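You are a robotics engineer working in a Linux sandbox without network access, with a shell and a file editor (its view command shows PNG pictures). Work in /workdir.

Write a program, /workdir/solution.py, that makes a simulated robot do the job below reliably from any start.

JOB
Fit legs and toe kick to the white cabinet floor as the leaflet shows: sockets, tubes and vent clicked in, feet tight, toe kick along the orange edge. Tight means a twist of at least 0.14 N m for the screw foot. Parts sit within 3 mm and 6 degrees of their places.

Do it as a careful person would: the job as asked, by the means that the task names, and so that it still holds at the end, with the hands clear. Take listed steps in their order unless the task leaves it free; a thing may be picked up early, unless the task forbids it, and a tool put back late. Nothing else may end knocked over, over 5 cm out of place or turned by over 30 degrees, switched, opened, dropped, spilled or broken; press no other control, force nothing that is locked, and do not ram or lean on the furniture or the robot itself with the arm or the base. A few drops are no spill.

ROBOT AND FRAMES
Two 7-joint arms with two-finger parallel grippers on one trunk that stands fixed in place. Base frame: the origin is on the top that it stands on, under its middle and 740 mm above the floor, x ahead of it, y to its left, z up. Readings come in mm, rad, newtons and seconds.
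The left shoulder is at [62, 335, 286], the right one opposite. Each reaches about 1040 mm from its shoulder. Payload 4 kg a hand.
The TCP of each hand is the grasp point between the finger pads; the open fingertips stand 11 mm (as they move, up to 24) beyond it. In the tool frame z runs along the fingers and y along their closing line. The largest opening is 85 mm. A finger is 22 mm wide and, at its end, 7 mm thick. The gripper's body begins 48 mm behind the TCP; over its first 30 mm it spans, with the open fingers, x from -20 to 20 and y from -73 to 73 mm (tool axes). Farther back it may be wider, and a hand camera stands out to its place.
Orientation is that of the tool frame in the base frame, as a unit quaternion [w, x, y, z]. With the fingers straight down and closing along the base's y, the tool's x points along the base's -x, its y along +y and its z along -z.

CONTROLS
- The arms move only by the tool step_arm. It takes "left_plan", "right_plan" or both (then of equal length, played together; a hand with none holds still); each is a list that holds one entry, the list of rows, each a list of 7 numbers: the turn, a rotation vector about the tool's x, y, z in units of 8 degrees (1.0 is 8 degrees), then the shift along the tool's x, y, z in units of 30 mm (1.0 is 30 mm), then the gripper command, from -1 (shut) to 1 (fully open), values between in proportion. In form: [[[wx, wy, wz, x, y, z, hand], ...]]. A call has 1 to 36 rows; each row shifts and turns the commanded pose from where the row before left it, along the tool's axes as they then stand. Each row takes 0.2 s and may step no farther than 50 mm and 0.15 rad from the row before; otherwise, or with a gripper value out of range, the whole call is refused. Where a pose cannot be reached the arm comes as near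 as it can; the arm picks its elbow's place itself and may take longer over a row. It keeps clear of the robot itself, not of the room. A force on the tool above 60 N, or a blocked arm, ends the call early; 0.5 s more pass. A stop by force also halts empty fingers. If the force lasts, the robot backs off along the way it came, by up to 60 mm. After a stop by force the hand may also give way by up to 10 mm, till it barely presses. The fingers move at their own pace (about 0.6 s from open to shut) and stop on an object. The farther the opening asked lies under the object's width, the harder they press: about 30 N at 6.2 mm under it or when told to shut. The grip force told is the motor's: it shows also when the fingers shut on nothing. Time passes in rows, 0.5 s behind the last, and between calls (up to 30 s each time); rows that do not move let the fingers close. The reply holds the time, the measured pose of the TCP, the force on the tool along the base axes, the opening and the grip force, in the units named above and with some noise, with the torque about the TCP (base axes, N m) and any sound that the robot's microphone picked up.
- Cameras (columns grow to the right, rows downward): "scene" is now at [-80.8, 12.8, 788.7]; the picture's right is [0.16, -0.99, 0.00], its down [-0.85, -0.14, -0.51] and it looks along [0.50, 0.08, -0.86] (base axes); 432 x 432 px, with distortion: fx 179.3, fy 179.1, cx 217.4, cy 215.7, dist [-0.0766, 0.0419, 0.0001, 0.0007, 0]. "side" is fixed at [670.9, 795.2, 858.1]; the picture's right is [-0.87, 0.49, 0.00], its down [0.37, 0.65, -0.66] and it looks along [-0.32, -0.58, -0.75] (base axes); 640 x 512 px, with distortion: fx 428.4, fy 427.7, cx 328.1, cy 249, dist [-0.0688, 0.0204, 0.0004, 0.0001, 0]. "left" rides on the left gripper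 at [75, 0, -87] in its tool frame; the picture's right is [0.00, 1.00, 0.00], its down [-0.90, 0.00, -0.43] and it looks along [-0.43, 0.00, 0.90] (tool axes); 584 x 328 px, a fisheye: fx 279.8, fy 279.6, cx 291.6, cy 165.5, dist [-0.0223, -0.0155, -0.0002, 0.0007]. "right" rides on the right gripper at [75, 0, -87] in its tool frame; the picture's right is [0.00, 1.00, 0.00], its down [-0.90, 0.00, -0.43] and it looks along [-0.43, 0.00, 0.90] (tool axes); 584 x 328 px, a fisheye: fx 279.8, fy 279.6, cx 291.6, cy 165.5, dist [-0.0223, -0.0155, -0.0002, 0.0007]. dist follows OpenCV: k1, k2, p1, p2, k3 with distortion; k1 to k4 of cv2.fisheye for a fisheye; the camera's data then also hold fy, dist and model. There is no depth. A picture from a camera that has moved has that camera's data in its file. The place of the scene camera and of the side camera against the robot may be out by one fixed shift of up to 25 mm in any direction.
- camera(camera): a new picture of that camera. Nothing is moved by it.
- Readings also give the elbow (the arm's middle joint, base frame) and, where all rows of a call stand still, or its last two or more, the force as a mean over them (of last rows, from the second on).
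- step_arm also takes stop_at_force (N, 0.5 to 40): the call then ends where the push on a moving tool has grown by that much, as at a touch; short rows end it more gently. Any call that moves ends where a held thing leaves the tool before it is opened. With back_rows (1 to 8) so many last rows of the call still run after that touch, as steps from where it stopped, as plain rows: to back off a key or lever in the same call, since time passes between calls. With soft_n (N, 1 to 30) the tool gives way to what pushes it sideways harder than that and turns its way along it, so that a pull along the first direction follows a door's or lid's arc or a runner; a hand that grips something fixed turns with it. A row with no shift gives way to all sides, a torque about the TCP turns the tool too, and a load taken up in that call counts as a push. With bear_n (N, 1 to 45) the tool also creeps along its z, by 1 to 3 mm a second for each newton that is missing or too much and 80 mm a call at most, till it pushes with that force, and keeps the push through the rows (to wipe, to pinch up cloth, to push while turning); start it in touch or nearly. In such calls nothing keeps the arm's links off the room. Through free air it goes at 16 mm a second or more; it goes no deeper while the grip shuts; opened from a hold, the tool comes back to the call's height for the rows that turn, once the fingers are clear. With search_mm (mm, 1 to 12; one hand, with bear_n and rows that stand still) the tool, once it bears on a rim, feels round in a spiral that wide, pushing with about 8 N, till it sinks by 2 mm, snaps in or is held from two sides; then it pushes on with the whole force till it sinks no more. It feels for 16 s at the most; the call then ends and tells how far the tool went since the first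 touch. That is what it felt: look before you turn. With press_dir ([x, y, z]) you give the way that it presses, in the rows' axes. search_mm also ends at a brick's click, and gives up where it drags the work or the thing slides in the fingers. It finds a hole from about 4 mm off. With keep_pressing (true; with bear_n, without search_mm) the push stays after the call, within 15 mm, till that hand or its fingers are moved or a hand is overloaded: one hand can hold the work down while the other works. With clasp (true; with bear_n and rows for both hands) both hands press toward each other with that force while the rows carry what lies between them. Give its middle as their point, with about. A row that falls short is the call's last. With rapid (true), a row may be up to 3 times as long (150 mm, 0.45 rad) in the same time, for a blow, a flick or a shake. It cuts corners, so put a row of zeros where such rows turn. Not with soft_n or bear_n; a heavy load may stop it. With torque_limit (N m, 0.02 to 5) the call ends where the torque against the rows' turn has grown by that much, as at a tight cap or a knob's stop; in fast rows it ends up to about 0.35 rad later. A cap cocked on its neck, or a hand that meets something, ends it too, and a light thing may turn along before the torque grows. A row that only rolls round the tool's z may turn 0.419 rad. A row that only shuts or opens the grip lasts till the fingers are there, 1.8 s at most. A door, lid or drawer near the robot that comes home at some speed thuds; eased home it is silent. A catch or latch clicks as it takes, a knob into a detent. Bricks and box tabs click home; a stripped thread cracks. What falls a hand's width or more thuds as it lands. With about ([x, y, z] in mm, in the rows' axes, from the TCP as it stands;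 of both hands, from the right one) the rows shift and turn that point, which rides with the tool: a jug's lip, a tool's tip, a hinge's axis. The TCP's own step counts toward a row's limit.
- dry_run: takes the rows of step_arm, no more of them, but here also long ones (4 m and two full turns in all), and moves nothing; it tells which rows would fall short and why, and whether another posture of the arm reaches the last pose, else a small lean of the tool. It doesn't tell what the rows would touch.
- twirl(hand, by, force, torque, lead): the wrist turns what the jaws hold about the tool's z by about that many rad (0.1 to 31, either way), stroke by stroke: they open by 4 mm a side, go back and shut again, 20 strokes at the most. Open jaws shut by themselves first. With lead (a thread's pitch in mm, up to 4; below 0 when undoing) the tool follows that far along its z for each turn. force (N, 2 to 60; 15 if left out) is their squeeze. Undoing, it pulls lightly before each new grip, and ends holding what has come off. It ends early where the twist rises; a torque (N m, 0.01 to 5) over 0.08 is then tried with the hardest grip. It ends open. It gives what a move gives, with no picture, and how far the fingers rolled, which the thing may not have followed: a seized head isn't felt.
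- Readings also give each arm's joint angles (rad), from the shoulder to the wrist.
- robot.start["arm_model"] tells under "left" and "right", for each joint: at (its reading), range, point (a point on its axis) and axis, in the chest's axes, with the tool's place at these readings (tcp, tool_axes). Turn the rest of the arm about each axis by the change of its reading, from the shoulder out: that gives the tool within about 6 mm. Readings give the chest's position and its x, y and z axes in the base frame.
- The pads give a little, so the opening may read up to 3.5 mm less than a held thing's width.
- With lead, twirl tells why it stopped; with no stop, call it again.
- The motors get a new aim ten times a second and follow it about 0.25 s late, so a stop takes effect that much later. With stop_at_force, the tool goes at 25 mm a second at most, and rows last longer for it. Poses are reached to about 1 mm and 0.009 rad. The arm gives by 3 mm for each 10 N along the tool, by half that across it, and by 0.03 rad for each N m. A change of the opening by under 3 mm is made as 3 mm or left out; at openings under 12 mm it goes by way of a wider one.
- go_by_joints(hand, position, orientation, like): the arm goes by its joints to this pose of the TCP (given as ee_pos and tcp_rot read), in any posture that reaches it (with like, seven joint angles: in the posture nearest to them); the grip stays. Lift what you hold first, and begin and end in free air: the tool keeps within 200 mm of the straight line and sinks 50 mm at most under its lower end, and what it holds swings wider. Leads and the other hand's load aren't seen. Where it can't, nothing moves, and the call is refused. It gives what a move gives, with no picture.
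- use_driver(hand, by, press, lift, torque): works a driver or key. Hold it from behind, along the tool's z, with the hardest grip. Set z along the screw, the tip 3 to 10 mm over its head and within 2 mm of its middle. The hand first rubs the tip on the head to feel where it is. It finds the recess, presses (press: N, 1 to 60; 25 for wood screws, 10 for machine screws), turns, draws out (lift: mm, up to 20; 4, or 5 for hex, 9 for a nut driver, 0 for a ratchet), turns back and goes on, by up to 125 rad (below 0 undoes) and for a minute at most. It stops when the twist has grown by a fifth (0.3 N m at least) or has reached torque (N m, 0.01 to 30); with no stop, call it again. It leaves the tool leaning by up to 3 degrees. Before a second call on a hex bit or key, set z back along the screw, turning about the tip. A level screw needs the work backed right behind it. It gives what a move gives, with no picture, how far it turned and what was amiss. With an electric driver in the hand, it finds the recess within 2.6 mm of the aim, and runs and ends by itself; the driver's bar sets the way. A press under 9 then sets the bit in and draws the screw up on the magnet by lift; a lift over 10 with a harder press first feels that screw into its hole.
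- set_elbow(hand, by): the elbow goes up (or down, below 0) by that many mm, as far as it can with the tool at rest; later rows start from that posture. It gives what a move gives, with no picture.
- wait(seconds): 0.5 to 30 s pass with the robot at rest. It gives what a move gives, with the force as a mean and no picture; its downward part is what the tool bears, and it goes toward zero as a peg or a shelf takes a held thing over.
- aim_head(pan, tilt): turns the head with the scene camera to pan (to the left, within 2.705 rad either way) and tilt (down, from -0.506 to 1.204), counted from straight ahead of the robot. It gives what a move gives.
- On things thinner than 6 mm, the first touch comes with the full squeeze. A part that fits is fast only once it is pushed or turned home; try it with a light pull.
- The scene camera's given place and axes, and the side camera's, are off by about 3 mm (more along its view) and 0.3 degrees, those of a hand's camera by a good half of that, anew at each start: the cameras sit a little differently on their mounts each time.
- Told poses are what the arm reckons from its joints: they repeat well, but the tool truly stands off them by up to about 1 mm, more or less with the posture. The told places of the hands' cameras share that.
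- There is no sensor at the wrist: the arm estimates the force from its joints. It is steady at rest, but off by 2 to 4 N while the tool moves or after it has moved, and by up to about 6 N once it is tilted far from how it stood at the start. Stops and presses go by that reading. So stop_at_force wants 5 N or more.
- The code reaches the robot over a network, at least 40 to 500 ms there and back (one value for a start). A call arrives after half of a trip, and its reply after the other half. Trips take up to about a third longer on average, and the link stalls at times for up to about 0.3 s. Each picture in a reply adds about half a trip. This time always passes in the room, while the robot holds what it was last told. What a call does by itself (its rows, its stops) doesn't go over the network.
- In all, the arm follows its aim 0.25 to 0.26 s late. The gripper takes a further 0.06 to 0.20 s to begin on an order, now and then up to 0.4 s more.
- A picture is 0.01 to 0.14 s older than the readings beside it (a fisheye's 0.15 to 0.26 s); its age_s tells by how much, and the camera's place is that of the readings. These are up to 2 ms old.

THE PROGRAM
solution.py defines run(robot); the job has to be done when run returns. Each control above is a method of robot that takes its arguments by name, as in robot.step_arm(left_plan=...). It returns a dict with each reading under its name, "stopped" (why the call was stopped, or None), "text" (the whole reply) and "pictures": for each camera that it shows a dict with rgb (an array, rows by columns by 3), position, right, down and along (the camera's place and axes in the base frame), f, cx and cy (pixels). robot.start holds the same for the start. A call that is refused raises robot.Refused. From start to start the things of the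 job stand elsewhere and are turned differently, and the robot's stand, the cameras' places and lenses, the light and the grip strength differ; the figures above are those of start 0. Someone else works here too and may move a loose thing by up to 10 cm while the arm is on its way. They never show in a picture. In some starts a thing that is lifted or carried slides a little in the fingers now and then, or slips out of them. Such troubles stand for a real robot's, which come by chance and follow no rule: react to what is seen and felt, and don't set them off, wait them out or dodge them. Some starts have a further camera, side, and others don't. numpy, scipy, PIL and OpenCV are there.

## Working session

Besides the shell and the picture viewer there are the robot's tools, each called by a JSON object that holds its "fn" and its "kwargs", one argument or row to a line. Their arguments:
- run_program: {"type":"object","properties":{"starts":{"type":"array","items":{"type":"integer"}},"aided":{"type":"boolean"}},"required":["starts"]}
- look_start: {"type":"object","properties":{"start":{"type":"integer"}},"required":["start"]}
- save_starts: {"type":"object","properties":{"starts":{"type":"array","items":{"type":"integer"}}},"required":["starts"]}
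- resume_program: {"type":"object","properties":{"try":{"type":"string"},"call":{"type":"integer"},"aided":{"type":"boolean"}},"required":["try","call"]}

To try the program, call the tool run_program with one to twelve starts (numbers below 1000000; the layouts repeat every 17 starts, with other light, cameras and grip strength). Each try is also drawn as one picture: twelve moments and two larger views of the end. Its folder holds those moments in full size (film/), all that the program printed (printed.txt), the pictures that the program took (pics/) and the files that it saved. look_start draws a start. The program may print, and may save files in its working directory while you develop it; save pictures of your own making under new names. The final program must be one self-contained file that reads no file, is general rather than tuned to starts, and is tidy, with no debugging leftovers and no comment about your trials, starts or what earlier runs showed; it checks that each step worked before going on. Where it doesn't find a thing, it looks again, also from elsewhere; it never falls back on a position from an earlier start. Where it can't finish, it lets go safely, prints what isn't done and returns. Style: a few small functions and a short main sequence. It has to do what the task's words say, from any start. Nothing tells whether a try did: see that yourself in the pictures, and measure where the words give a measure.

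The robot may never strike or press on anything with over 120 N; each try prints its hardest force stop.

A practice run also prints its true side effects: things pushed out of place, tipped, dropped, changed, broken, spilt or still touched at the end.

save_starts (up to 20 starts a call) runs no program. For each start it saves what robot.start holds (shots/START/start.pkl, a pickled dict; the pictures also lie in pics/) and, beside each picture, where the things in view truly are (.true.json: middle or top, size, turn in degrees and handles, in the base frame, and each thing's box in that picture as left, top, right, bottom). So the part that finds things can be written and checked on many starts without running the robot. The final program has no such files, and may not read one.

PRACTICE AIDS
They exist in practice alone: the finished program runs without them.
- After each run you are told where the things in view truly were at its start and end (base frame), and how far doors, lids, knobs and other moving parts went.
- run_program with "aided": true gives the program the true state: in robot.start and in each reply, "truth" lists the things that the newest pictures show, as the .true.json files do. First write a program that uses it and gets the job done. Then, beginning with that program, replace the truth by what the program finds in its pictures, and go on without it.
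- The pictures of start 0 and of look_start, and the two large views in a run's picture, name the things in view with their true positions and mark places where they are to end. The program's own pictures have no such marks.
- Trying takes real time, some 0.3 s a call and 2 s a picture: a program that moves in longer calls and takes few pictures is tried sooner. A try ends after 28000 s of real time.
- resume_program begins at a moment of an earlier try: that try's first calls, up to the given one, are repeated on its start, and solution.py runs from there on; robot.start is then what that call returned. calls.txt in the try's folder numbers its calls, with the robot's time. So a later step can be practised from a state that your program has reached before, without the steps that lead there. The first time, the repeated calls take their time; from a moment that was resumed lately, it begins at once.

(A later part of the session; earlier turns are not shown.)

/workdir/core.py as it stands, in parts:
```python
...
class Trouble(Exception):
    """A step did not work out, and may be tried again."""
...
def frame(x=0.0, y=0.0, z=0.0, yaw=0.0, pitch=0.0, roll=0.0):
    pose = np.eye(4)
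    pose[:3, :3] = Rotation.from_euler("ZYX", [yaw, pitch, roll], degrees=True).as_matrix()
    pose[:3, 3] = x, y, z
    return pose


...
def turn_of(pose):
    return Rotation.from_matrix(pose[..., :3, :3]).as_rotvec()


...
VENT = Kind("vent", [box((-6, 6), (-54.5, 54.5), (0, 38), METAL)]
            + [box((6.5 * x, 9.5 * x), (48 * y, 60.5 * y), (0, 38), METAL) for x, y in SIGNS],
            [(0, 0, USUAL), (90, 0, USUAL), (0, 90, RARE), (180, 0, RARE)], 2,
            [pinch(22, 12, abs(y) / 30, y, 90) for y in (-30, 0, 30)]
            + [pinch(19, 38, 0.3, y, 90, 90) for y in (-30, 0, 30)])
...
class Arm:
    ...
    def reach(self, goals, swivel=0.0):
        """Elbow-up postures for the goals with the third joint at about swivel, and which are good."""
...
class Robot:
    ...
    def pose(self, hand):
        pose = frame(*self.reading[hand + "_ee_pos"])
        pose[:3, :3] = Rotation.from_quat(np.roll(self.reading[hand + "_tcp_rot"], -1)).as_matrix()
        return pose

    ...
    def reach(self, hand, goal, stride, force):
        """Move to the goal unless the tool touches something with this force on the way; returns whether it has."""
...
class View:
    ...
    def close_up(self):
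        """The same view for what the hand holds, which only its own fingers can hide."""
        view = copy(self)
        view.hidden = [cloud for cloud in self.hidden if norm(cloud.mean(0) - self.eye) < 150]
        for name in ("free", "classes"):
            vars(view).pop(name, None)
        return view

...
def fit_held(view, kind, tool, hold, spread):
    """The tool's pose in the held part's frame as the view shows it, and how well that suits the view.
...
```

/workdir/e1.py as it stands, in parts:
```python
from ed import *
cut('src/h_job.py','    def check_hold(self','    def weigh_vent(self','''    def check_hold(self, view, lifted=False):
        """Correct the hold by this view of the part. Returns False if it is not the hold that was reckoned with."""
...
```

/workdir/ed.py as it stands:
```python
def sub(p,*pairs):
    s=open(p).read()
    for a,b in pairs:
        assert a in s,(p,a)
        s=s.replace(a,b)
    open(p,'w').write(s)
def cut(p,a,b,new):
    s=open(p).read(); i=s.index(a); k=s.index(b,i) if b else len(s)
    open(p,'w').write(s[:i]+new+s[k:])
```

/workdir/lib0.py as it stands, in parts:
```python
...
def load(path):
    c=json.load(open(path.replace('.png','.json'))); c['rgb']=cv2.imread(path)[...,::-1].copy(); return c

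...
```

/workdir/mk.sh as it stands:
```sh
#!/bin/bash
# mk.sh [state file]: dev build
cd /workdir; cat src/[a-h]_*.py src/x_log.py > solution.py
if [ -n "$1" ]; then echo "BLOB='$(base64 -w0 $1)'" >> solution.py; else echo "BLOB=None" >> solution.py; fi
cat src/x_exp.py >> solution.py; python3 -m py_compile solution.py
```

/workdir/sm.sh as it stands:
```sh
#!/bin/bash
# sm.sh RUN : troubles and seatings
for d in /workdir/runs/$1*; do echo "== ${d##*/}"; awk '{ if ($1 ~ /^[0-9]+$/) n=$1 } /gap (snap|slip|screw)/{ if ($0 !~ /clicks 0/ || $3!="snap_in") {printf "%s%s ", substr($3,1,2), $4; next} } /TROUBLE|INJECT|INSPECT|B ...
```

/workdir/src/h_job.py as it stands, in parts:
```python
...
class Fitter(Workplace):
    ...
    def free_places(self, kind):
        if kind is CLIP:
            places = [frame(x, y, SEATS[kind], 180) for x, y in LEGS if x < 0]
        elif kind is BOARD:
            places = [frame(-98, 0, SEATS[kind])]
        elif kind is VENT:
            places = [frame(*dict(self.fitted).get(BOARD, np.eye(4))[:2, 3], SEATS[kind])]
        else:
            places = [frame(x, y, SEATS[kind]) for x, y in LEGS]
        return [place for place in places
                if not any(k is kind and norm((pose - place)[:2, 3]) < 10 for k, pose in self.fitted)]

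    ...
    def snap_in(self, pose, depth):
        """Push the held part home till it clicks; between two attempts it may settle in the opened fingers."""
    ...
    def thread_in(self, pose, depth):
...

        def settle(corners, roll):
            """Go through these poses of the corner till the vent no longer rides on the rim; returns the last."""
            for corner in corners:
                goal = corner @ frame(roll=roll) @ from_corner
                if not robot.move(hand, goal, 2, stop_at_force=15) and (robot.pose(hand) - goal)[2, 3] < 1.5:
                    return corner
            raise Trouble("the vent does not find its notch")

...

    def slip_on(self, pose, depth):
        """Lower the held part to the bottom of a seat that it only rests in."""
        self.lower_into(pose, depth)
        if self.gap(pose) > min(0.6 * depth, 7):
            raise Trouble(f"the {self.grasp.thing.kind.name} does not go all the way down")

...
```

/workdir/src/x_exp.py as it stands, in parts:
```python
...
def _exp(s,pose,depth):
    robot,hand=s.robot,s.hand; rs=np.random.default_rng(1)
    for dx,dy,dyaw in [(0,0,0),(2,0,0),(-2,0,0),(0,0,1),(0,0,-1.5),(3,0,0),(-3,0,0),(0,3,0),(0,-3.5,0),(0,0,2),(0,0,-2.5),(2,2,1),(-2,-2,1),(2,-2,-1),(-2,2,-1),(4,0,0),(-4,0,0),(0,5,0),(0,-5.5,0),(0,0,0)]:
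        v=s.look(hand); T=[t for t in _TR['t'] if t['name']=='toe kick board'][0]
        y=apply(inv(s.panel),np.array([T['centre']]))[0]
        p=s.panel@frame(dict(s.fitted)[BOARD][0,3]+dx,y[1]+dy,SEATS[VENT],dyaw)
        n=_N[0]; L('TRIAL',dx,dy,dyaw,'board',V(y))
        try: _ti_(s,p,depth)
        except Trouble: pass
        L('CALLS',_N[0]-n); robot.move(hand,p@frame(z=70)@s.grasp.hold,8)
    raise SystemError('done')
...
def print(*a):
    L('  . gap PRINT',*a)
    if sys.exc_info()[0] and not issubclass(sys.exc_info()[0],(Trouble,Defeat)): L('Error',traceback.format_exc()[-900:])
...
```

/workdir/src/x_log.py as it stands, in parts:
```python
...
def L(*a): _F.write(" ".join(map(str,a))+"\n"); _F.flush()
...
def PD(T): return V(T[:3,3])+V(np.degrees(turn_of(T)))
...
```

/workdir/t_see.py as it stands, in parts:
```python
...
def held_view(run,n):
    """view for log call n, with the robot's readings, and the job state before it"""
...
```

View /workdir/v/a.png

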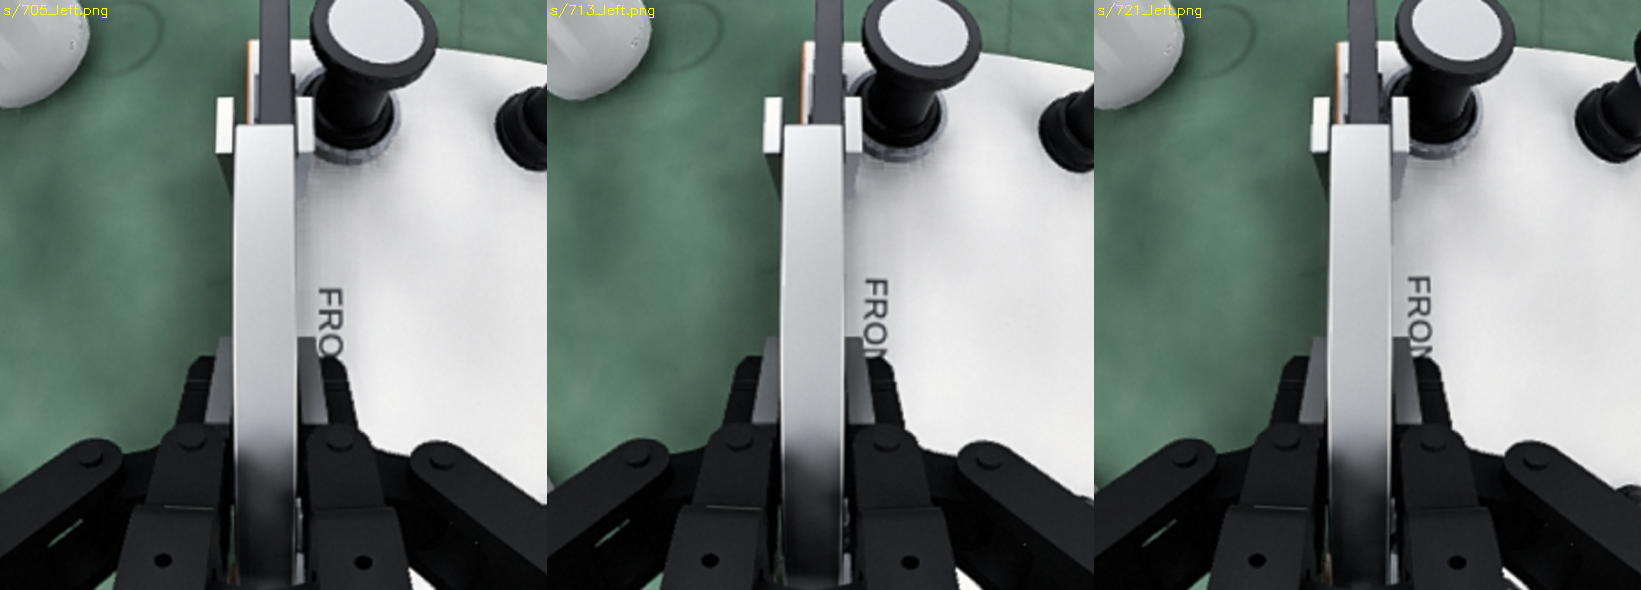

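```bash
cd /workdir && python3 - <<'E'
from ed import *
cut('src/h_job.py','        def settle(','    def slip_on(','''        def enter(corners, before, after):
            """The first of these places for the corner at which the vent goes from before to after without meeting the rim."""
            for corner in corners:
                robot.reach(hand, corner @ before @ from_corner, 4, 9)
                goal = corner @ after @ from_corner
                if not robot.reach(hand, goal, 0.6, 6) and (robot.pose(hand) - goal)[2, 3] < 1.5:
                    return corner
            raise Trouble("the vent does not find its notch")

        dip = enter([pose @ frame(x, -51, depth - 6) for x in (0, 1.8, -1.8)], frame(z=9, roll=5), frame(roll=5))
        side = enter([dip @ frame(y=-5.5, yaw=yaw) for yaw in (0, 1, -1)], frame(roll=5), frame(y=-1))
        self.snap_in(side @ frame(0, 56.5, 6 - depth), depth)

''')
sub('src/x_exp.py',("        n=_N[0]; L('TRIAL'","        hd,sh=fit_held(v.close_up(),VENT,robot.pose(hand),s.grasp.hold,(0.5,3,5,6,0.01)); dd=PD(inv(hd)@s.grasp.hold)\n        n=_N[0]; L('TRIAL',dd"))
E
./mk.sh runs/026_start11/state_609.pk
```

```text
(no output)
```

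{"fn": "resume_program", "kwargs": {
  "try": "026_start11",
  "call": 608,
  "aided": true
}}

```text
start 11: the program ran to its end; ended at 2183 s after 156 calls; force stops 0; side effects: none; picture: runs/030_start11/film.png
truly, at the start (base frame, mm): cabinet floor middle [324.0, 120.0, 9.0], turned -90.0 degrees; toe kick clip middle [427.0, 355.0, 14.0], turned -93.0 degrees; toe kick clip middle [546.0, 509.0, 14.0], turned -36.0 degrees; toe kick board middle [515.0, -170.0, 50.0], turned -90.0 degrees; leg socket middle [126.0, 490.0, 19.0], turned 73.0 degrees; leg tube middle [296.0, -254.0, 15.0], turned -26.0 degrees; screw foot middle [80.0, -186.0, 22.0], turned 5.0 degrees; leg socket middle [227.0, 382.0, 19.0], turned -144.0 degrees; leg tube middle [438.0, -308.0, 15.0], turned 36.0 degrees; screw foot middle [685.0, -108.0, 22.0], turned 8.0 degrees; leg socket middle [136.0, 206.0, 19.0], turned 148.0 degrees; leg tube middle [157.0, -359.0, 15.0], turned -97.0 degrees; screw foot middle [591.0, -162.0, 22.0], turned 128.0 degrees; leg socket middle [336.0, 406.0, 19.0], turned -17.0 degrees; leg tube middle [128.0, -48.0, 15.0], turned -91.0 degrees; screw foot middle [346.0, -355.0, 22.0], turned 146.0 degrees
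truly, at the end (base frame, mm): cabinet floor middle [323.0, 120.0, 9.0], turned -92.0 degrees; toe kick clip middle [251.0, -4.0, 32.0], turned -92.0 degrees; toe kick clip middle [256.0, 247.0, 32.0], turned -91.0 degrees; toe kick board middle [225.0, 113.0, 66.0], turned 89.0 degrees; leg socket middle [261.0, -3.0, 26.0], turned -2.0 degrees; leg tube middle [261.0, -3.0, 62.0], turned 134.0 degrees; screw foot middle [269.0, 247.0, 93.0], turned -11.0 degrees; leg socket middle [268.0, 247.0, 26.0], turned 178.0 degrees; leg tube middle [268.0, 247.0, 62.0], turned -107.0 degrees; screw foot middle [386.0, 243.0, 93.0], turned 83.0 degrees; leg socket middle [379.0, -6.0, 26.0], turned 88.0 degrees; leg tube middle [386.0, 243.0, 62.0], turned -107.0 degrees; screw foot middle [379.0, -7.0, 93.0], turned 146.0 degrees; leg socket middle [386.0, 244.0, 26.0], turned -2.0 degrees; leg tube middle [379.0, -6.0, 62.0], turned 73.0 degrees; screw foot middle [261.0, -3.0, 93.0], turned -96.0 degrees
```

```bash
cd /workdir && grep "TRIAL\|RESULT\|CALLS\|TROUBLE" runs/030_start11/log.txt | tr '\n' ' ' | sed 's/TRIAL/\n/g'
```

```text
  !! TROUBLE it found no way there; nothing moved   !! TROUBLE the arm stopped on its way: stopped (left hand): the held thing left the tool; the commanded pose is now the measured one   !! TROUBLE it found no way there; nothing moved   !! TROUBLE it found no way there; nothing moved   !! TROUBLE it found no way there; nothing moved   !! TROUBLE it found no way there; nothing moved 
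```

```bash
cd /workdir && grep -v " cam \| state " runs/030_start11/log.txt | cut -c1-190 | head -70; ./sm.sh 030
```

```text
  . destination vent(223.2,112.3,90.7) yaw-1.3 up1.00 final=True q(1.2,0.5,-0.0,1.9,0.2,1.3,-2.8) 
610 go_by_joints REFUSED it found no way there; nothing moved (1.16,0.38,-0.01,1.81,0.21,1.44,-2.80)
  !! TROUBLE it found no way there; nothing moved
611 1839 go_b l (254.4,-119.0,151.7) F(-1,-2,2) w0.0 dq(0.0,0.2,-0.3,-0.1,0.5,0.1,1.4)  stopp:stopped (left): the held thing left the tool
  !! TROUBLE the arm stopped on its way: stopped (left hand): the held thing left the tool; the commanded pose is now the measured one
  . gap PRINT Trying again: the arm stopped on its way: stopped (left hand): the held thing left the tool; the commanded pose is now the measured one.
612 1841 go_b l (316.2,-38.0,246.7) F(-1,-0,1) w0.0  
613 1845 go_b l (273.0,-43.0,192.1) F(0,-1,1) w0.0  
614 1848 go_b l (301.6,-170.8,226.6) F(-1,1,-1) w0.0  
617 1852 go_b l (301.7,-50.1,226.1) F(-0,1,-1) w0.0  
  . find vent 1.41(282,-122,10) 1.31(282,-122,-10) 0.99(306,-106,10) 0.89(306,-106,-10) 0.83(258,-138,10) 0.73(258,-138,-10) 0.68(288,-131,0) [4s]
620 1860 go_b l (437.9,349.0,294.8) F(-1,0,0) w0.0  
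621 1863 go_b l (179.0,602.8,340.6) F(-0,-0,0) w0.0 dq(0.2,-0.0,0.2,0.0,0.0,-0.0,-0.0)  
622 1865 step r (181.1,-604.4,339.9) F(0,-0,-2) w85.2  
623 1868 go_b r (370.8,-403.6,219.8) F(-1,-0,-0) w85.2  
624 1872 go_b r (267.3,-123.2,121.7) F(-1,0,-2) w85.2  
627 1883 go_b r (289.5,-135.6,121.9) F(-2,0,-1) w85.2  
630 1890 go_b r (289.7,-109.3,121.3) F(2,-1,-1) w85.2  
  . find vent 1.21(282,-122,10) 1.11(282,-122,-10) 0.64(281,-118,0) 0.39(295,-93,0) 
  . ranked gap INSPECT 0.72(282,-122,18,u1.00) 0.72(282,-122,18,u-1.00) vent(282.5,-122.3,19.0) yaw123.8 up1.00 
633 1907 go_b r (380.7,-395.8,230.0) F(-1,1,-3) w85.2  
634 1911 go_b r (180.2,-603.8,339.8) F(-0,1,-1) w85.2 dq(0.2,-0.0,0.2,0.0,0.0,-0.0,-0.0)  
635 1915 go_b l (269.7,121.0,234.6) F(0,1,-1) w0.0  
  . fit_resting 0.60 d(0.9,0.2,0.0) cabinet floor(323.1,120.0,9.0) yaw-1.5 up1.00 T(0.1,-0.0,0.0) y-92.0 t0 
  . fit_resting 0.60 d(0.9,0.2,0.0) cabinet floor(323.1,120.0,9.0) yaw-1.5 up1.00 T(0.1,-0.0,0.0) y-92.0 t0 
638 1922 go_b l (537.8,243.1,355.7) F(-2,1,-1) w0.0  
641 1926 go_b l (304.5,230.1,356.0) F(0,2,-1) w0.0  
644 1930 go_b l (64.5,230.0,356.4) F(-1,1,1) w0.0  
647 1936 go_b l (225.3,356.1,358.2) F(-1,0,0) w0.0  
648 1940 go_b l (35.0,570.1,356.6) F(-0,0,2) w0.0 dq(0.5,-0.0,0.5,0.0,0.0,0.0,0.0)  
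651 1944 go_b l (275.6,570.1,356.3) F(-1,-0,2) w0.0  
654 1948 go_b l (515.7,570.0,355.8) F(-1,-1,2) w0.0  
657 1952 go_b l (179.5,603.4,339.9) F(-1,-0,0) w0.0 dq(0.2,-0.0,0.2,0.0,0.0,-0.0,-0.0)  
658 1960 go_b r (35.6,-450.4,355.7) F(-0,0,-3) w85.2  
661 1966 go_b r (275.7,-450.0,356.0) F(2,-1,1) w85.2  
664 1970 go_b r (515.9,-449.2,356.3) F(-0,-1,-2) w85.2  
667 1977 go_b r (515.4,-109.8,355.8) F(1,-2,-3) w85.2  
670 1981 go_b r (275.2,-110.0,355.7) F(3,2,-2) w85.2  
673 1985 go_b r (55.4,-149.2,332.4) F(1,0,-0) w85.2  
674 1987 go_b r (36.6,-114.6,356.4) F(0,-1,-2) w85.2  
  . find vent 1.38(282,-121,10) 1.13(282,-121,-10) 0.84(264,-133,10) 0.78(512,-205,0) 0.77(307,-104,10) 0.76(513,-235,0) 0.72(287,-113,0) [10s]
  . take_stock vent(283,-122,19) [11s]
677 2001 go_b r (76.9,-165.7,326.4) F(2,2,-2) w85.2  
678 2006 go_b r (268.6,-274.1,328.9) F(-2,0,-2) w85.2  
679 2010 go_b r (180.8,-604.0,339.7) F(1,1,-1) w85.2 dq(0.2,-0.0,0.2,0.0,0.0,0.0,-0.0)  
680 2014 go_b l (457.2,508.1,342.1) F(-0,1,2) w0.0  
681 2017 go_b l (585.1,109.6,356.0) F(-1,-0,2) w0.0  
684 2021 go_b l (345.0,110.3,356.0) F(-1,-1,1) w0.0  
687 2026 go_b l (105.8,115.6,355.8) F(-0,-1,2) w0.0  
690 2034 go_b l (134.9,449.8,356.3) F(-0,1,-0) w0.0  
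693 2038 go_b l (374.2,445.2,356.2) F(-2,-0,-0) w0.0  
696 2043 go_b l (602.6,435.9,356.4) F(-1,-1,1) w0.0  
699 2048 go_b l (179.7,603.2,340.2) F(0,-0,0) w0.0 dq(0.2,-0.0,0.2,0.0,0.0,-0.0,-0.0)  
700 2050 go_b r (134.8,-570.3,356.2) F(1,-2,-1) w85.2  
703 2054 go_b r (373.7,-564.5,355.9) F(-1,-1,-3) w85.2  
706 2058 go_b r (607.5,-557.3,355.7) F(-1,0,-2) w85.2  
709 2065 go_b r (585.1,-230.1,355.4) F(2,1,-3) w85.2  
712 2068 go_b r (345.1,-230.2,356.1) F(2,2,-1) w85.2  
715 go_by_joints REFUSED it found no way there; nothing moved (2.44,-0.37,-0.01,2.03,0.38,1.93,-2.40)
  !! TROUBLE it found no way there; nothing moved
716 2073 go_b r (184.3,-173.2,349.0) F(3,1,-2) w85.2  
717 go_by_joints REFUSED it found no way there; nothing moved (2.44,-0.37,-0.01,2.03,0.38,1.93,-2.40)
  !! TROUBLE it found no way there; nothing moved
718 2075 go_b r (127.7,-197.4,363.3) F(1,0,-3) w85.2  
719 go_by_joints REFUSED it found no way there; nothing moved (2.44,-0.37,-0.01,2.03,0.38,1.93,-2.40)
  !! TROUBLE it found no way there; nothing moved
720 2076 go_b r (112.1,-215.3,375.5) F(2,3,-3) w85.2  
721 go_by_joints REFUSED it found no way there; nothing moved (2.44,-0.37,-0.01,2.03,0.38,1.93,-2.40)
  !! TROUBLE it found no way there; nothing moved
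722 2077 step r (105.7,-229.9,390.6) F(2,2,-3) w85.2  
== 030_start11
610: it found no way there; nothing moved
611: the arm stopped on its way: stopped (left hand): the held thing left the tool; the commanded pose is now the measured one
611: PRINT Trying again: the arm stopped on its way: stopped (left hand): the held thing left the tool; the commanded pose is now the measured one.
632: ranked gap INSPECT 0.72(282,-122,18,u1.00) 0.72(282,-122,18,u-1.00) vent(282.5,-122.3,19.0) yaw123.8 up1.00 
715: it found no way there; nothing moved
763: PRINT Not finished: no toe kick is to be found. Not fitted: toe kick x1, vent x1.
```

View /workdir/runs/030_start11/film.png

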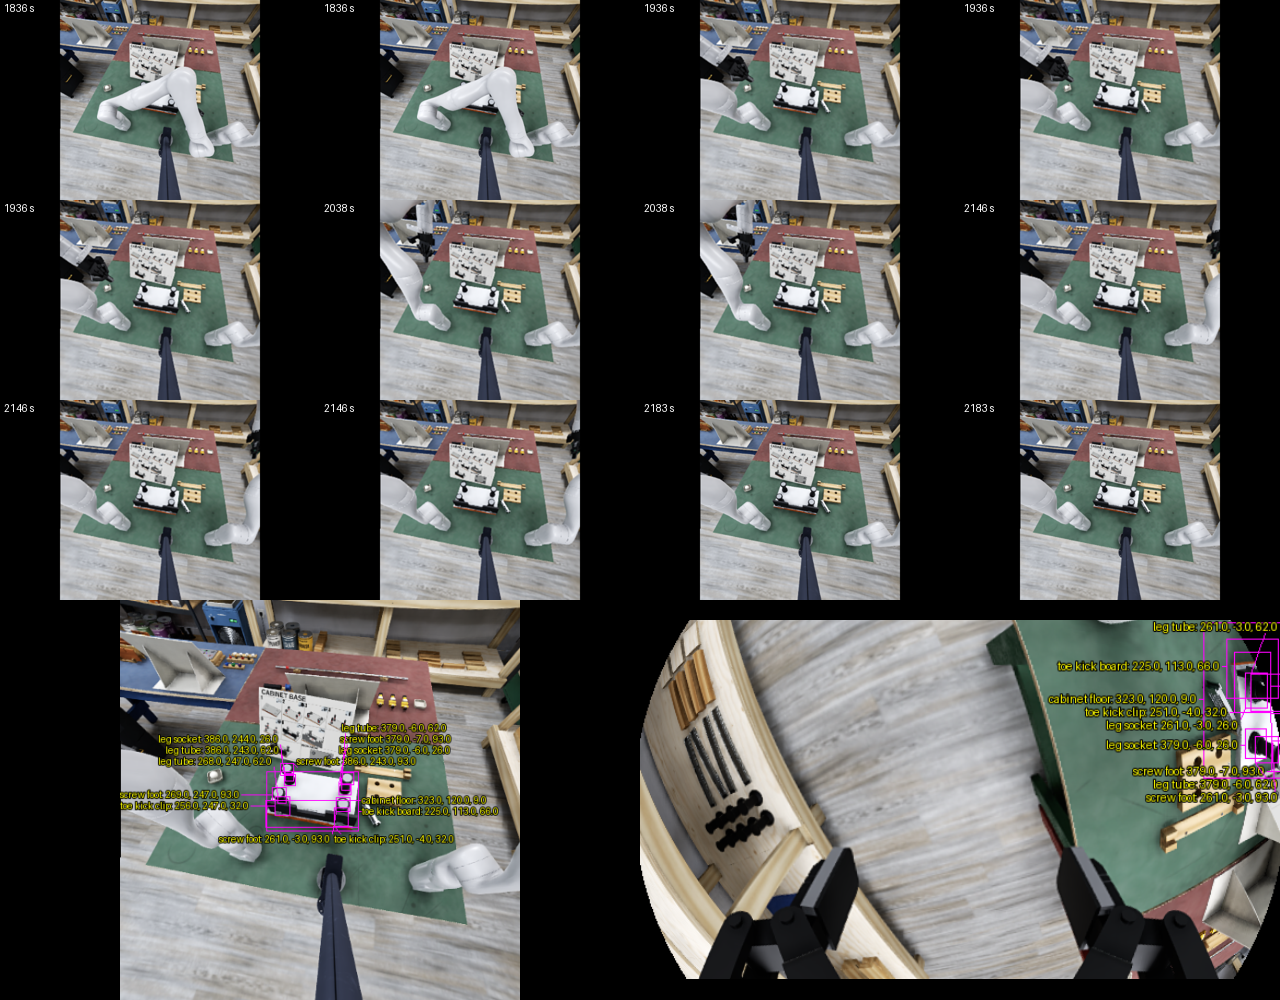

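```bash
cd /workdir && python3 - <<'E'
from ed import *
sub('src/h_job.py',("norm((pose - place)[:2, 3]) < 10 for k, pose in self.fitted)]","norm((pose - place)[:2, 3]) < 100 for k, pose in self.fitted)]"))
E
./mk.sh runs/026_start11/state_609.pk
```

```text
(no output)
```

{"fn": "resume_program", "kwargs": {
  "try": "026_start11",
  "call": 608,
  "aided": true
}}

```text
start 11: the program ran to its end; ended at 2176 s after 196 calls; force stops 0; side effects: none; picture: runs/031_start11/film.png
truly, at the start (base frame, mm): cabinet floor middle [324.0, 120.0, 9.0], turned -90.0 degrees; toe kick clip middle [427.0, 355.0, 14.0], turned -93.0 degrees; toe kick clip middle [546.0, 509.0, 14.0], turned -36.0 degrees; toe kick board middle [515.0, -170.0, 50.0], turned -90.0 degrees; leg socket middle [126.0, 490.0, 19.0], turned 73.0 degrees; leg tube middle [296.0, -254.0, 15.0], turned -26.0 degrees; screw foot middle [80.0, -186.0, 22.0], turned 5.0 degrees; leg socket middle [227.0, 382.0, 19.0], turned -144.0 degrees; leg tube middle [438.0, -308.0, 15.0], turned 36.0 degrees; screw foot middle [685.0, -108.0, 22.0], turned 8.0 degrees; leg socket middle [136.0, 206.0, 19.0], turned 148.0 degrees; leg tube middle [157.0, -359.0, 15.0], turned -97.0 degrees; screw foot middle [591.0, -162.0, 22.0], turned 128.0 degrees; leg socket middle [336.0, 406.0, 19.0], turned -17.0 degrees; leg tube middle [128.0, -48.0, 15.0], turned -91.0 degrees; screw foot middle [346.0, -355.0, 22.0], turned 146.0 degrees
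truly, at the end (base frame, mm): cabinet floor middle [323.0, 120.0, 9.0], turned -92.0 degrees; toe kick clip middle [249.0, -4.0, 32.0], turned -92.0 degrees; toe kick clip middle [256.0, 247.0, 32.0], turned -91.0 degrees; toe kick board middle [224.0, 109.0, 66.0], turned 88.0 degrees; screw foot middle [269.0, 247.0, 93.0], turned -11.0 degrees; leg tube middle [268.0, 247.0, 62.0], turned -107.0 degrees; screw foot middle [386.0, 243.0, 93.0], turned 83.0 degrees; leg socket middle [379.0, -6.0, 26.0], turned 88.0 degrees; leg tube middle [386.0, 243.0, 62.0], turned -107.0 degrees; screw foot middle [379.0, -7.0, 93.0], turned 146.0 degrees; leg socket middle [386.0, 244.0, 26.0], turned -2.0 degrees; leg tube middle [379.0, -6.0, 62.0], turned 73.0 degrees; screw foot middle [261.0, -3.0, 93.0], turned -96.0 degrees; air vent middle [621.0, -74.0, 19.0], turned -180.0 degrees; table football ball middle [359.0, 604.0, 22.0], turned 122.0 degrees; odds dish middle [359.0, 604.0, 9.0], turned -58.0 degrees
```

```bash
cd /workdir && grep "TRIAL\|RESULT\|CALLS\|TROUBLE" runs/031_start11/log.txt | tr '\n' ' ' | sed 's/TRIAL/\n/g'
```

```text
  !! TROUBLE it found no way there; nothing moved 
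 (-0.8,-1.5,4.5)(-0.0,2.2,0.0) 0 0 0 board (-97.2,-9.8,66.0)   !! TROUBLE the vent does not find its notch CALLS 8 
 (-0.5,-1.7,3.7)(0.0,1.6,-0.0) 2 0 0 board (-97.9,-18.9,66.0) RESULT in (-0.1,0.2,0.0) (-0,0,0) CALLS 5 
 (-0.3,-1.3,3.6)(-0.0,1.6,0.0) -2 0 0 board (-98.0,-17.9,66.0) RESULT in (-0.6,0.3,0.0) (0,-2,0) CALLS 7 
 (-0.0,-1.4,3.9)(0.0,0.2,-0.0) 0 0 1 board (-99.0,-15.9,66.0) RESULT in (0.5,0.2,0.6) (-0,-2,1) CALLS 5 
 (-0.9,-1.5,5.5)(0.0,2.9,-0.0) 0 0 -1.5 board (-97.1,-13.8,66.0)   !! TROUBLE the vent does not find its notch CALLS 6 
 (0.2,-1.4,3.9)(-0.0,0.1,0.0) 3 0 0 board (-97.1,-13.8,66.0) RESULT in (-0.9,0.3,0.0) (-1,-2,2) CALLS 5 
 (0.3,-1.5,3.8)(0.0,-0.2,-0.0) -3 0 0 board (-97.1,-12.8,66.0)   !! TROUBLE the vent does not find its notch CALLS 6 
 (0.7,-1.4,3.6)(0.0,-0.8,-0.0) 0 3 0 board (-97.1,-12.8,66.0)   !! TROUBLE the vent does not find its notch CALLS 6 
 (-2.4,-1.4,7.1)(-0.0,-0.2,0.0) 0 -3.5 0 board (-97.1,-12.8,66.0) RESULT in (0.4,-0.4,0.0) (2,-1,0) CALLS 5 
 (-2.5,-1.6,7.4)(0.0,0.0,-0.0) 0 0 2 board (-98.0,-15.9,66.0)   !! TROUBLE the vent does not find its notch CALLS 6 
 (-2.7,-1.5,7.5)(-0.0,0.2,0.0) 0 0 -2.5 board (-98.1,-13.9,66.0)   !! TROUBLE the vent does not find its notch CALLS 6 
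 (-2.0,-1.7,8.2)(-0.0,-2.2,0.0) 2 2 1 board (-98.1,-14.9,66.0)   !! TROUBLE the vent does not find its notch CALLS 6 
 (-2.2,-1.3,7.9)(0.0,-2.4,-0.0) -2 -2 1 board (-98.1,-14.9,66.0)   !! TROUBLE the vent does not find its notch CALLS 6 
 (-2.3,-1.5,8.1)(-0.0,-1.6,0.0) 2 -2 -1 board (-98.1,-14.9,66.0)   !! TROUBLE the vent does not find its notch CALLS 6 
 (-1.8,-1.3,8.3)(0.0,-2.3,-0.0) -2 2 -1 board (-98.1,-13.9,66.0)   !! TROUBLE the vent does not find its notch CALLS 6 
 (-1.6,-1.2,7.4)(-0.0,-3.2,0.0) 4 0 0 board (-98.1,-13.9,66.0)   !! TROUBLE the vent does not find its notch CALLS 6 
 (-1.5,-1.0,7.3)(-0.0,-3.1,0.0) -4 0 0 board (-98.1,-13.9,66.0)   !! TROUBLE the vent does not find its notch CALLS 6 
 (-1.0,-1.4,7.1)(-0.0,-3.7,0.0) 0 5 0 board (-98.1,-13.9,66.0)   !! TROUBLE the vent does not find its notch CALLS 6 
 (-2.1,-1.3,8.3)(-0.0,-2.2,0.0) 0 -5.5 0 board (-98.1,-13.9,66.0)   !! TROUBLE the vent does not find its notch CALLS 6 
 (-2.5,-1.8,8.2)(0.0,-2.2,-0.0) 0 0 0 board (-98.1,-13.9,66.0)   !! TROUBLE the vent does not find its notch CALLS 6 
```

```bash
cd /workdir && grep -v " cam \| state " runs/031_start11/log.txt | cut -c1-150 | sed -n '3,112p' | grep -v fit_held
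```

```text
  !! TROUBLE it found no way there; nothing moved
611 1843 go_b l (284.3,25.8,196.5) F(-2,-2,1) w12.0  
612 1848 go_b l (222.8,104.3,226.6) F(0,0,-1) w12.0  
613 1850 go_b l (223.1,103.7,176.5) F(-1,1,0) w12.0  
  . chamfer_evidence 0.6 
  . fit_resting 0.66 d(0.3,0.1,0.0) cabinet floor(322.5,119.9,9.0) yaw-1.7 up1.00 T(-0.5,-0.1,0.0) y-92.0 t0 
  . fit_resting 0.66 d(0.3,0.1,0.0) cabinet floor(322.4,119.9,9.0) yaw-1.8 up1.00 T(-0.6,-0.1,0.0) y-92.0 t0 
TRIAL (-0.8,-1.5,4.5)(-0.0,2.2,0.0) 0 0 0 board (-97.2,-9.8,66.0)
618 1857 step l (222.5,105.7,150.7) F(0,-1,-0) w12.0 stop=9 
619 1860 step l (222.6,104.9,143.0) F(-1,-0,0) w12.0 stop=6 
620 1861 step l (222.3,99.2,141.6) F(-0,0,0) w12.0 stop=9 
621 1863 step l (222.4,100.2,142.7) F(-0,-1,1) w12.0 stop=6 stopp:row 4 (left): F
622 1863 step l (222.2,98.7,141.5) F(-0,-1,-0) w12.0 stop=9 
623 1865 step l (222.2,99.3,143.1) F(-0,0,0) w12.0 stop=6 stopp:row 5 (left): F
624 1866 step l (223.3,98.9,141.8) F(1,-1,0) w12.0 stop=9 
625 1867 step l (223.0,99.2,143.1) F(-0,0,1) w12.0 stop=6 stopp:row 4 (left): F
  !! TROUBLE the vent does not find its notch
CALLS 8
626 1869 step l (223.4,104.9,175.4) F(-1,-0,-0) w12.0  
TRIAL (-0.5,-1.7,3.7)(0.0,1.6,-0.0) 2 0 0 board (-97.9,-18.9,66.0)
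629 1872 step l (224.4,95.8,151.8) F(-1,-1,-0) w12.0 stop=9 
630 1876 step l (224.6,96.1,142.0) F(0,-1,-0) w12.0 stop=6 
631 1877 step l (224.2,90.7,143.0) F(-1,1,-0) w12.0 stop=9 
632 1880 step l (224.2,91.8,138.9) F(-0,0,0) w12.0 stop=6 
633 1882 step l (224.4,95.9,126.6) F(-0,0,0) w12.0 stop=9 
RESULT in (-0.1,0.2,0.0) (-0,0,0)
CALLS 5
634 1884 step l (224.1,95.8,176.4) F(0,-0,-1) w12.0  
TRIAL (-0.3,-1.3,3.6)(-0.0,1.6,0.0) -2 0 0 board (-98.0,-17.9,66.0)
637 1887 step l (220.6,96.6,151.2) F(-0,-1,0) w12.0 stop=9 
638 1890 step l (220.7,96.9,149.7) F(0,1,0) w12.0 stop=6 stopp:row 9 (left): F
639 1890 step l (222.8,97.2,151.8) F(-0,1,-0) w12.0 stop=9 
640 1894 step l (222.5,98.1,142.3) F(-1,-1,1) w12.0 stop=6 
641 1895 step l (221.8,91.7,143.2) F(-0,-0,0) w12.0 stop=9 
642 1898 step l (222.1,93.1,137.6) F(-0,-1,-1) w12.0 stop=6 
643 1900 step l (221.8,97.1,126.6) F(0,-2,0) w12.0 stop=9 
RESULT in (-0.6,0.3,0.0) (0,-2,0)
CALLS 7
644 1902 step l (220.2,96.8,176.5) F(-0,-0,-1) w12.0  
TRIAL (-0.0,-1.4,3.9)(0.0,0.2,-0.0) 0 0 1 board (-99.0,-15.9,66.0)
647 1905 step l (222.7,98.3,151.2) F(0,0,1) w12.0 stop=9 
648 1909 step l (222.4,99.6,142.9) F(-2,-0,0) w12.0 stop=6 
649 1910 step l (223.3,93.0,142.5) F(-1,1,1) w12.0 stop=9 
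650 1912 step l (222.3,95.4,138.4) F(-0,-1,-0) w12.0 stop=6 
651 1914 step l (223.3,99.0,127.2) F(-0,-2,1) w12.0 stop=9 
RESULT in (0.5,0.2,0.6) (-0,-2,1)
CALLS 5
652 1916 step l (222.1,99.6,176.5) F(-0,-0,0) w12.0  
TRIAL (-0.9,-1.5,5.5)(0.0,2.9,-0.0) 0 0 -1.5 board (-97.1,-13.8,66.0)
655 1920 step l (222.0,100.7,151.6) F(-1,0,-0) w12.0 stop=9 
656 1922 step l (222.6,101.0,149.5) F(-1,1,0) w12.0 stop=6 stopp:row 8 (left): F
657 1923 step l (224.2,101.4,151.7) F(-0,-0,-1) w12.0 stop=9 
658 1925 step l (224.3,101.3,149.4) F(0,-1,-1) w12.0 stop=6 stopp:row 7 (left): F
659 1926 step l (220.4,101.0,152.1) F(1,0,0) w12.0 stop=9 
660 1929 step l (220.7,100.9,149.4) F(0,0,2) w12.0 stop=6 stopp:row 9 (left): F
  !! TROUBLE the vent does not find its notch
CALLS 6
661 1930 step l (222.1,101.3,176.1) F(-1,-1,-0) w12.0  
TRIAL (0.2,-1.4,3.9)(-0.0,0.1,0.0) 3 0 0 board (-97.1,-13.8,66.0)
664 1934 step l (225.3,101.3,151.3) F(-1,-1,1) w12.0 stop=9 
665 1938 step l (225.8,100.1,142.1) F(-0,-0,0) w12.0 stop=6 
666 1939 step l (225.3,95.3,142.3) F(1,2,-0) w12.0 stop=9 
667 1941 step l (225.3,98.3,138.0) F(-1,-0,1) w12.0 stop=6 
668 1943 step l (224.8,101.0,126.6) F(-1,-2,2) w12.0 stop=9 
RESULT in (-0.9,0.3,0.0) (-1,-2,2)
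CALLS 5
669 1945 step l (225.9,100.6,176.1) F(-1,-1,-1) w12.0  
TRIAL (0.3,-1.5,3.8)(0.0,-0.2,-0.0) -3 0 0 board (-97.1,-12.8,66.0)
672 1948 step l (220.0,102.2,152.3) F(-1,-1,1) w12.0 stop=9 
673 1951 step l (220.6,102.7,148.3) F(-0,-2,-1) w12.0 stop=6 stopp:row 12 (left): F
674 1952 step l (220.6,101.8,151.9) F(-0,-2,-1) w12.0 stop=9 
675 1955 step l (221.9,101.4,148.7) F(-0,-2,2) w12.0 stop=6 stopp:row 10 (left): F
676 1956 step l (217.7,102.6,150.7) F(-0,-3,-1) w12.0 stop=9 
677 1958 step l (216.9,102.6,148.2) F(-1,-1,1) w12.0 stop=6 stopp:row 9 (left): F
  !! TROUBLE the vent does not find its notch
CALLS 6
678 1960 step l (220.3,101.7,177.0) F(-1,-1,0) w12.0  
TRIAL (0.7,-1.4,3.6)(0.0,-0.8,-0.0) 0 3 0 board (-97.1,-12.8,66.0)
681 1963 step l (222.1,104.9,150.8) F(-0,-0,1) w12.0 stop=9 
682 1966 step l (223.5,105.6,147.1) F(-0,-1,2) w12.0 stop=6 stopp:row 12 (left): F
683 1967 step l (224.8,105.0,150.9) F(-1,-1,0) w12.0 stop=9 
684 1970 step l (224.6,105.1,147.2) F(-0,-2,3) w12.0 stop=6 stopp:row 11 (left): F
685 1971 step l (220.4,105.9,151.4) F(-0,-1,-0) w12.0 stop=9 
686 1974 step l (221.1,104.4,146.9) F(-1,-1,2) w12.0 stop=6 stopp:row 13 (left): F
  !! TROUBLE the vent does not find its notch
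CALLS 6
687 1976 step l (222.3,105.9,175.8) F(-1,-0,-1) w12.0  
TRIAL (-2.4,-1.4,7.1)(-0.0,-0.2,0.0) 0 -3.5 0 board (-97.1,-12.8,66.0)
690 1979 step l (222.7,98.3,152.2) F(-1,-0,1) w12.0 stop=9 
691 1983 step l (222.9,98.8,142.2) F(-0,-2,0) w12.0 stop=6 
692 1984 step l (222.5,93.3,142.6) F(0,-1,1) w12.0 stop=9 
693 1987 step l (222.7,96.2,137.8) F(-1,-0,0) w12.0 stop=6 
694 1989 step l (223.0,97.9,126.6) F(2,-1,0) w12.0 stop=9 
RESULT in (0.4,-0.4,0.0) (2,-1,0)
CALLS 5
695 1991 step l (221.8,97.7,177.0) F(0,-1,-0) w12.0  
TRIAL (-2.5,-1.6,7.4)(0.0,0.0,-0.0) 0 0 2 board (-98.0,-15.9,66.0)
698 1994 step l (222.9,99.7,151.0) F(-0,0,1) w12.0 stop=9 
699 1998 step l (222.3,98.1,146.1) F(-1,-1,1) w12.0 stop=6 stopp:row 15 (left): F
700 1999 step l (225.6,99.5,151.7) F(-1,-1,-1) w12.0 stop=9 
```

```bash
cd /workdir && cat > t_vh.py <<'E'
from t_see import *
def PD(T): return str(np.r_[T[:3,3],np.degrees(turn_of(T))[1]].round(1))
def test(run,n,tag):
    v,j=held_view(run,n); g=j.grasp
    if g is None or g.thing.kind is not VENT: return
    c=v.close_up(); out=[]
    for sp in ((0.5,2,0.5,0.5,0.01),(0.5,3,5,6,0.01),(0.5,2,4,1,0.01)):
        h,s=fit_held(c,VENT,v.tool,g.hold,sp); out.append('%.2f%s'%(s,PD(inv(h)@g.hold)))
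    print(run,n,'tilt%.0f'%np.degrees(np.arcsin(g.hold[1,2])),*out,tag,flush=True)
for d in sorted(glob.glob('runs/02[5-6]*')):
    run=d[5:]; L=open(d+'/log.txt').read().split('\n'); arm=False
    for i,l in enumerate(L):
        if 'destination vent' in l: arm='final=True' in l
        if arm and ' cam ' in l:
            arm=False; res=[x for x in L[i:i+30] if 'gap snap_in' in x or 'TROUBLE' in x][:1]
            try: test(run,int(l.split()[0]),res[0][4:50] if res else '')
            except Exception as e: print(run,'err',repr(e)[:80])
E
python3 t_vh.py; cat > t_x.py <<'E'
exec(open('t_vh.py').read().split('for d in')[0])
import t_see
for run in ('028','029','031'):
    cams=pickle.load(open(glob.glob(f'runs/{run}*/cams.pk')[0],'rb'))
    for n in sorted(cams)[:3]+sorted(cams)[9:11]: test(run,n,'')
E
python3 t_x.py
```

```text
025_start35 769 tilt-0 0.68[-0.  -0.5 -0.1 -0.1] 0.69[-0.  -0.5 -0.2 -0.1] 0.69[-0.  -0.5 -0.2 -0.1] gap snap_in (-0.7,2.7,-0.5) clicks 1
025_start36 708 tilt0 0.78[ 0.2  0.3 -0.1 -0. ] 0.78[ 0.3  0.3 -0.2 -0. ] 0.78[ 0.3  0.3 -0.2 -0. ] gap snap_in (1.0,1.2,-0.7) clicks 1
025_start37 495 tilt-15 0.73[ 0.2 -0.   0.   0.1] 0.71[ 0.1 -0.   0.3  0.4] 0.72[ 0.1 -0.   0.2  0.2]  TROUBLE the vent has slipped out
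025_start37 523 tilt15 0.68[-0.1 -0.5 -0.3 -0.1] 0.68[ 0.  -0.5 -0.5 -0.1] 0.68[ 0.  -0.5 -0.5 -0.1]  TROUBLE the vent has slipped out
025_start61 807 tilt30 0.72[ 0.2 -0.2 -0.   0.2] 0.75[-0.8 -0.2  0.9  2.7] 0.75[ 0.  -0.2 -0.   0.5] gap snap_in (-0.1,0.5,-1.3) clicks 1
026_start11 526 tilt-15 0.27[ 0.4  0.3 -0.1 -0.1] 0.26[ 1.1  0.3  0.4 -1.3] 0.28[ 0.4  0.3 -0.3 -0.2]  TROUBLE the vent did not click
026_start11 615 tilt30 0.47[ 1.9 -1.5  0.8 -0.3] 0.75[-1.  -1.5  9.5  4.8] 0.80[ 1.  -1.5  5.4  0.3]  TROUBLE the vent did not click
026_start11 655 tilt15 0.59[ 0.3  0.1  0.6 -0.2] 0.60[-0.1  0.   3.4 -0.3] 0.69[-0.4  0.   6.   1.2] gap snap_in (0.7,-0.5,2.8) clicks 1
026_start14 521 tilt30 0.76[-0.6  0.2 -0.   0.1] 0.77[-0.9  0.2  0.3  0.6] 0.77[-0.7  0.2  0.1  0.2]  TROUBLE the vent did not click
026_start14 559 tilt0 0.67[ 0.5 -0.4  0.1 -0.1] 0.67[ 0.5 -0.4  0.3 -0.2] 0.67[ 0.5 -0.4  0.3 -0.2] gap snap_in (0.9,0.8,-0.2) clicks 1
026_start15 451 tilt0 0.81[-0.  -0.1  0.1 -0.1] 0.81[-0.1 -0.1  0.3 -0.2] 0.80[-0.1 -0.1  0.2 -0.2] gap snap_in (0.0,-1.1,0.1) clicks 1
026_start16 485 tilt0 0.79[0.  1.6 0.2 0. ] 0.79[ 0.   1.6  0.4 -0. ] 0.79[ 0.   1.6  0.4 -0. ] gap snap_in (0.6,-1.3,0.0) clicks 1
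026_start34 613 tilt30 0.77[-1.   0.5  0.2  0.1] 0.78[-3.   0.5  3.2  4.1] 0.81[-1.5  0.5  1.5  0.8] gap snap_in (0.4,1.9,-0.2) clicks 1
026_start38 599 tilt-30 0.78[ 0.4 -0.2 -0.   0.1] 0.79[ 0.4 -0.2 -0.2  0.3] 0.78[ 0.4 -0.2 -0.2  0.1] gap snap_in (0.2,2.7,-1.9) clicks 1
026_start43 621 tilt-15 0.67[-0.6  0.   0.2  0.1] 0.68[-0.6 -0.   0.3  0.1] 0.68[-0.6 -0.   0.3  0.1] gap snap_in (0.5,2.5,-0.3) clicks 1
026_start46 408 tilt-0 0.74[ 0.5 -0.4  0.3  0.1] 0.74[ 0.5 -0.4  0.5  0. ] 0.73[ 0.5 -0.4  0.5  0. ]  TROUBLE the vent does not find its notch
026_start46 434 tilt0 0.85[ 0.8 -0.1 -0.1 -0.3] 0.85[ 0.8 -0.1 -0.1 -0.3] 0.85[ 0.8 -0.1 -0.1 -0.3]  TROUBLE the vent does not find its notch
026_start46 460 tilt-0 0.77[0.  0.5 0.1 0.3] 0.81[0.  0.4 0.1 0.3] 0.80[0.  0.4 0.1 0.3]  TROUBLE the vent did not click
026_start46 541 tilt30 0.61[0.5 0.6 0.1 0.1] 0.62[0.4 0.6 0.1 0.1] 0.62[0.4 0.6 0.1 0.1]  TROUBLE the vent did not click
026_start46 579 tilt-0 0.73[ 0.5 -0.2  0.  -0.1] 0.73[ 0.5 -0.2  0.  -0.2] 0.73[ 0.5 -0.2  0.  -0.1] gap snap_in (-0.3,1.1,-0.2) clicks 1
026_start64 460 tilt-30 0.82[-0.2 -0.5  0.3  0.1] 0.81[-1.1 -0.5  2.2  1.6] 0.82[-0.6 -0.6  1.7  0.4] gap snap_in (0.0,1.2,-0.1) clicks 1
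026_start8 516 tilt-30 0.62[ 0.2  0.5  0.4 -0. ] 0.62[ 0.   0.5  0.7 -0.1] 0.62[ 0.   0.5  0.7 -0.1] gap snap_in (0.3,0.9,0.6) clicks 1
026_start91 555 tilt15 0.73[ 1.1 -1.   0.2  0.2] 0.78[ 0.8 -1.   1.  -0. ] 0.75[ 1.  -1.   0.6  0.4]  TROUBLE the vent did not click
026_start91 594 tilt0 0.78[0.9 2.2 0.5 0.2] 0.36[-2.2  1.3 -2.6  5.9] 0.80[0.8 2.2 0.7 0.2]  TROUBLE the vent does not find its notch
026_start91 622 tilt0 0.81[-1.3  0.7 -0.1  0. ] 0.81[-1.3  0.7 -0.1  0. ] 0.81[-1.2  0.7 -0.1  0. ] gap snap_in (0.8,-0.4,-0.1) clicks 1
028 615 tilt30 0.75[ 1.  -1.5  0.1  0.1] 0.75[-0.6 -1.5  1.7  3.4] 0.76[ 0.7 -1.5  0.4  0.5] 
028 617 tilt30 0.76[ 1.  -1.5  0.1  0.1] 0.76[-0.6 -1.5  1.7  3.3] 0.77[ 0.7 -1.5  0.4  0.6] 
028 624 tilt30 0.78[ 1.3 -1.4  0.1  0.1] 0.77[ 0.3 -1.4  1.1  2.2] 0.78[ 1.2 -1.4  0.4  0.4] 
028 660 tilt30 0.67[ 1.  -1.4 -0.1  0.2] 0.65[-1.6 -1.4  4.1  6.2] 0.67[ 0.9 -1.4 -0.2  0.6] 
028 667 tilt30 0.64[ 1.3 -1.1 -0.   0.2] 0.66[-1.4 -1.1  4.1  6.1] 0.66[ 1.1 -1.1 -0.1  0.5] 
029 615 tilt30 0.73[ 1.2 -1.2  0.   0.2] 0.73[-0.6 -1.3  2.3  3.8] 0.73[ 1.1 -1.3  0.2  0.4] 
029 617 tilt30 0.74[ 1.2 -1.3  0.1  0.2] 0.74[-0.6 -1.3  2.2  3.6] 0.75[ 1.  -1.3  0.3  0.4] 
029 625 tilt30 0.77[ 1.2 -1.5  0.1  0.2] 0.76[-0.3 -1.5  1.7  3.1] 0.78[ 1.  -1.5  0.4  0.5] 
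029 684 tilt30 0.35[ 1.7 -0.9  0.1 -0.1] 0.55[-2.1 -1.5 -5.5 11.8] 0.50[  2.2  -1.6 -11.6   0.9] 
029 692 tilt30 0.38[ 1.8 -0.8  0.1 -0. ] 0.59[-1.  -1.4 -5.4 10.7] 0.50[  2.2  -1.4 -11.8   0.9] 
031 615 tilt30 0.75[ 0.7 -1.5  0.7 -0.1] 0.83[-0.8 -1.6  4.7  2.3] 0.81[-0.1 -1.6  3.9  0.5] 
031 617 tilt30 0.70[ 0.7 -1.5  0.6 -0.1] 0.78[-0.8 -1.5  4.5  2.2] 0.79[-0.1 -1.6  3.9  0.5] 
031 628 tilt30 0.70[ 0.6 -1.6  0.6 -0.1] 0.74[-0.5 -1.7  3.7  1.6] 0.74[-0.  -1.7  3.3  0.4] 
031 689 tilt30 0.47[-1.2 -1.2  0.9 -0.4] 0.88[-2.4 -1.4  7.1 -0.2] 0.88[-2.4 -1.4  6.9 -0.1] 
031 697 tilt30 0.43[-0.4 -1.6  0.9 -0.4] 0.91[-2.5 -1.6  7.4  0. ] 0.91[-2.4 -1.6  7.4  0. ] 
```

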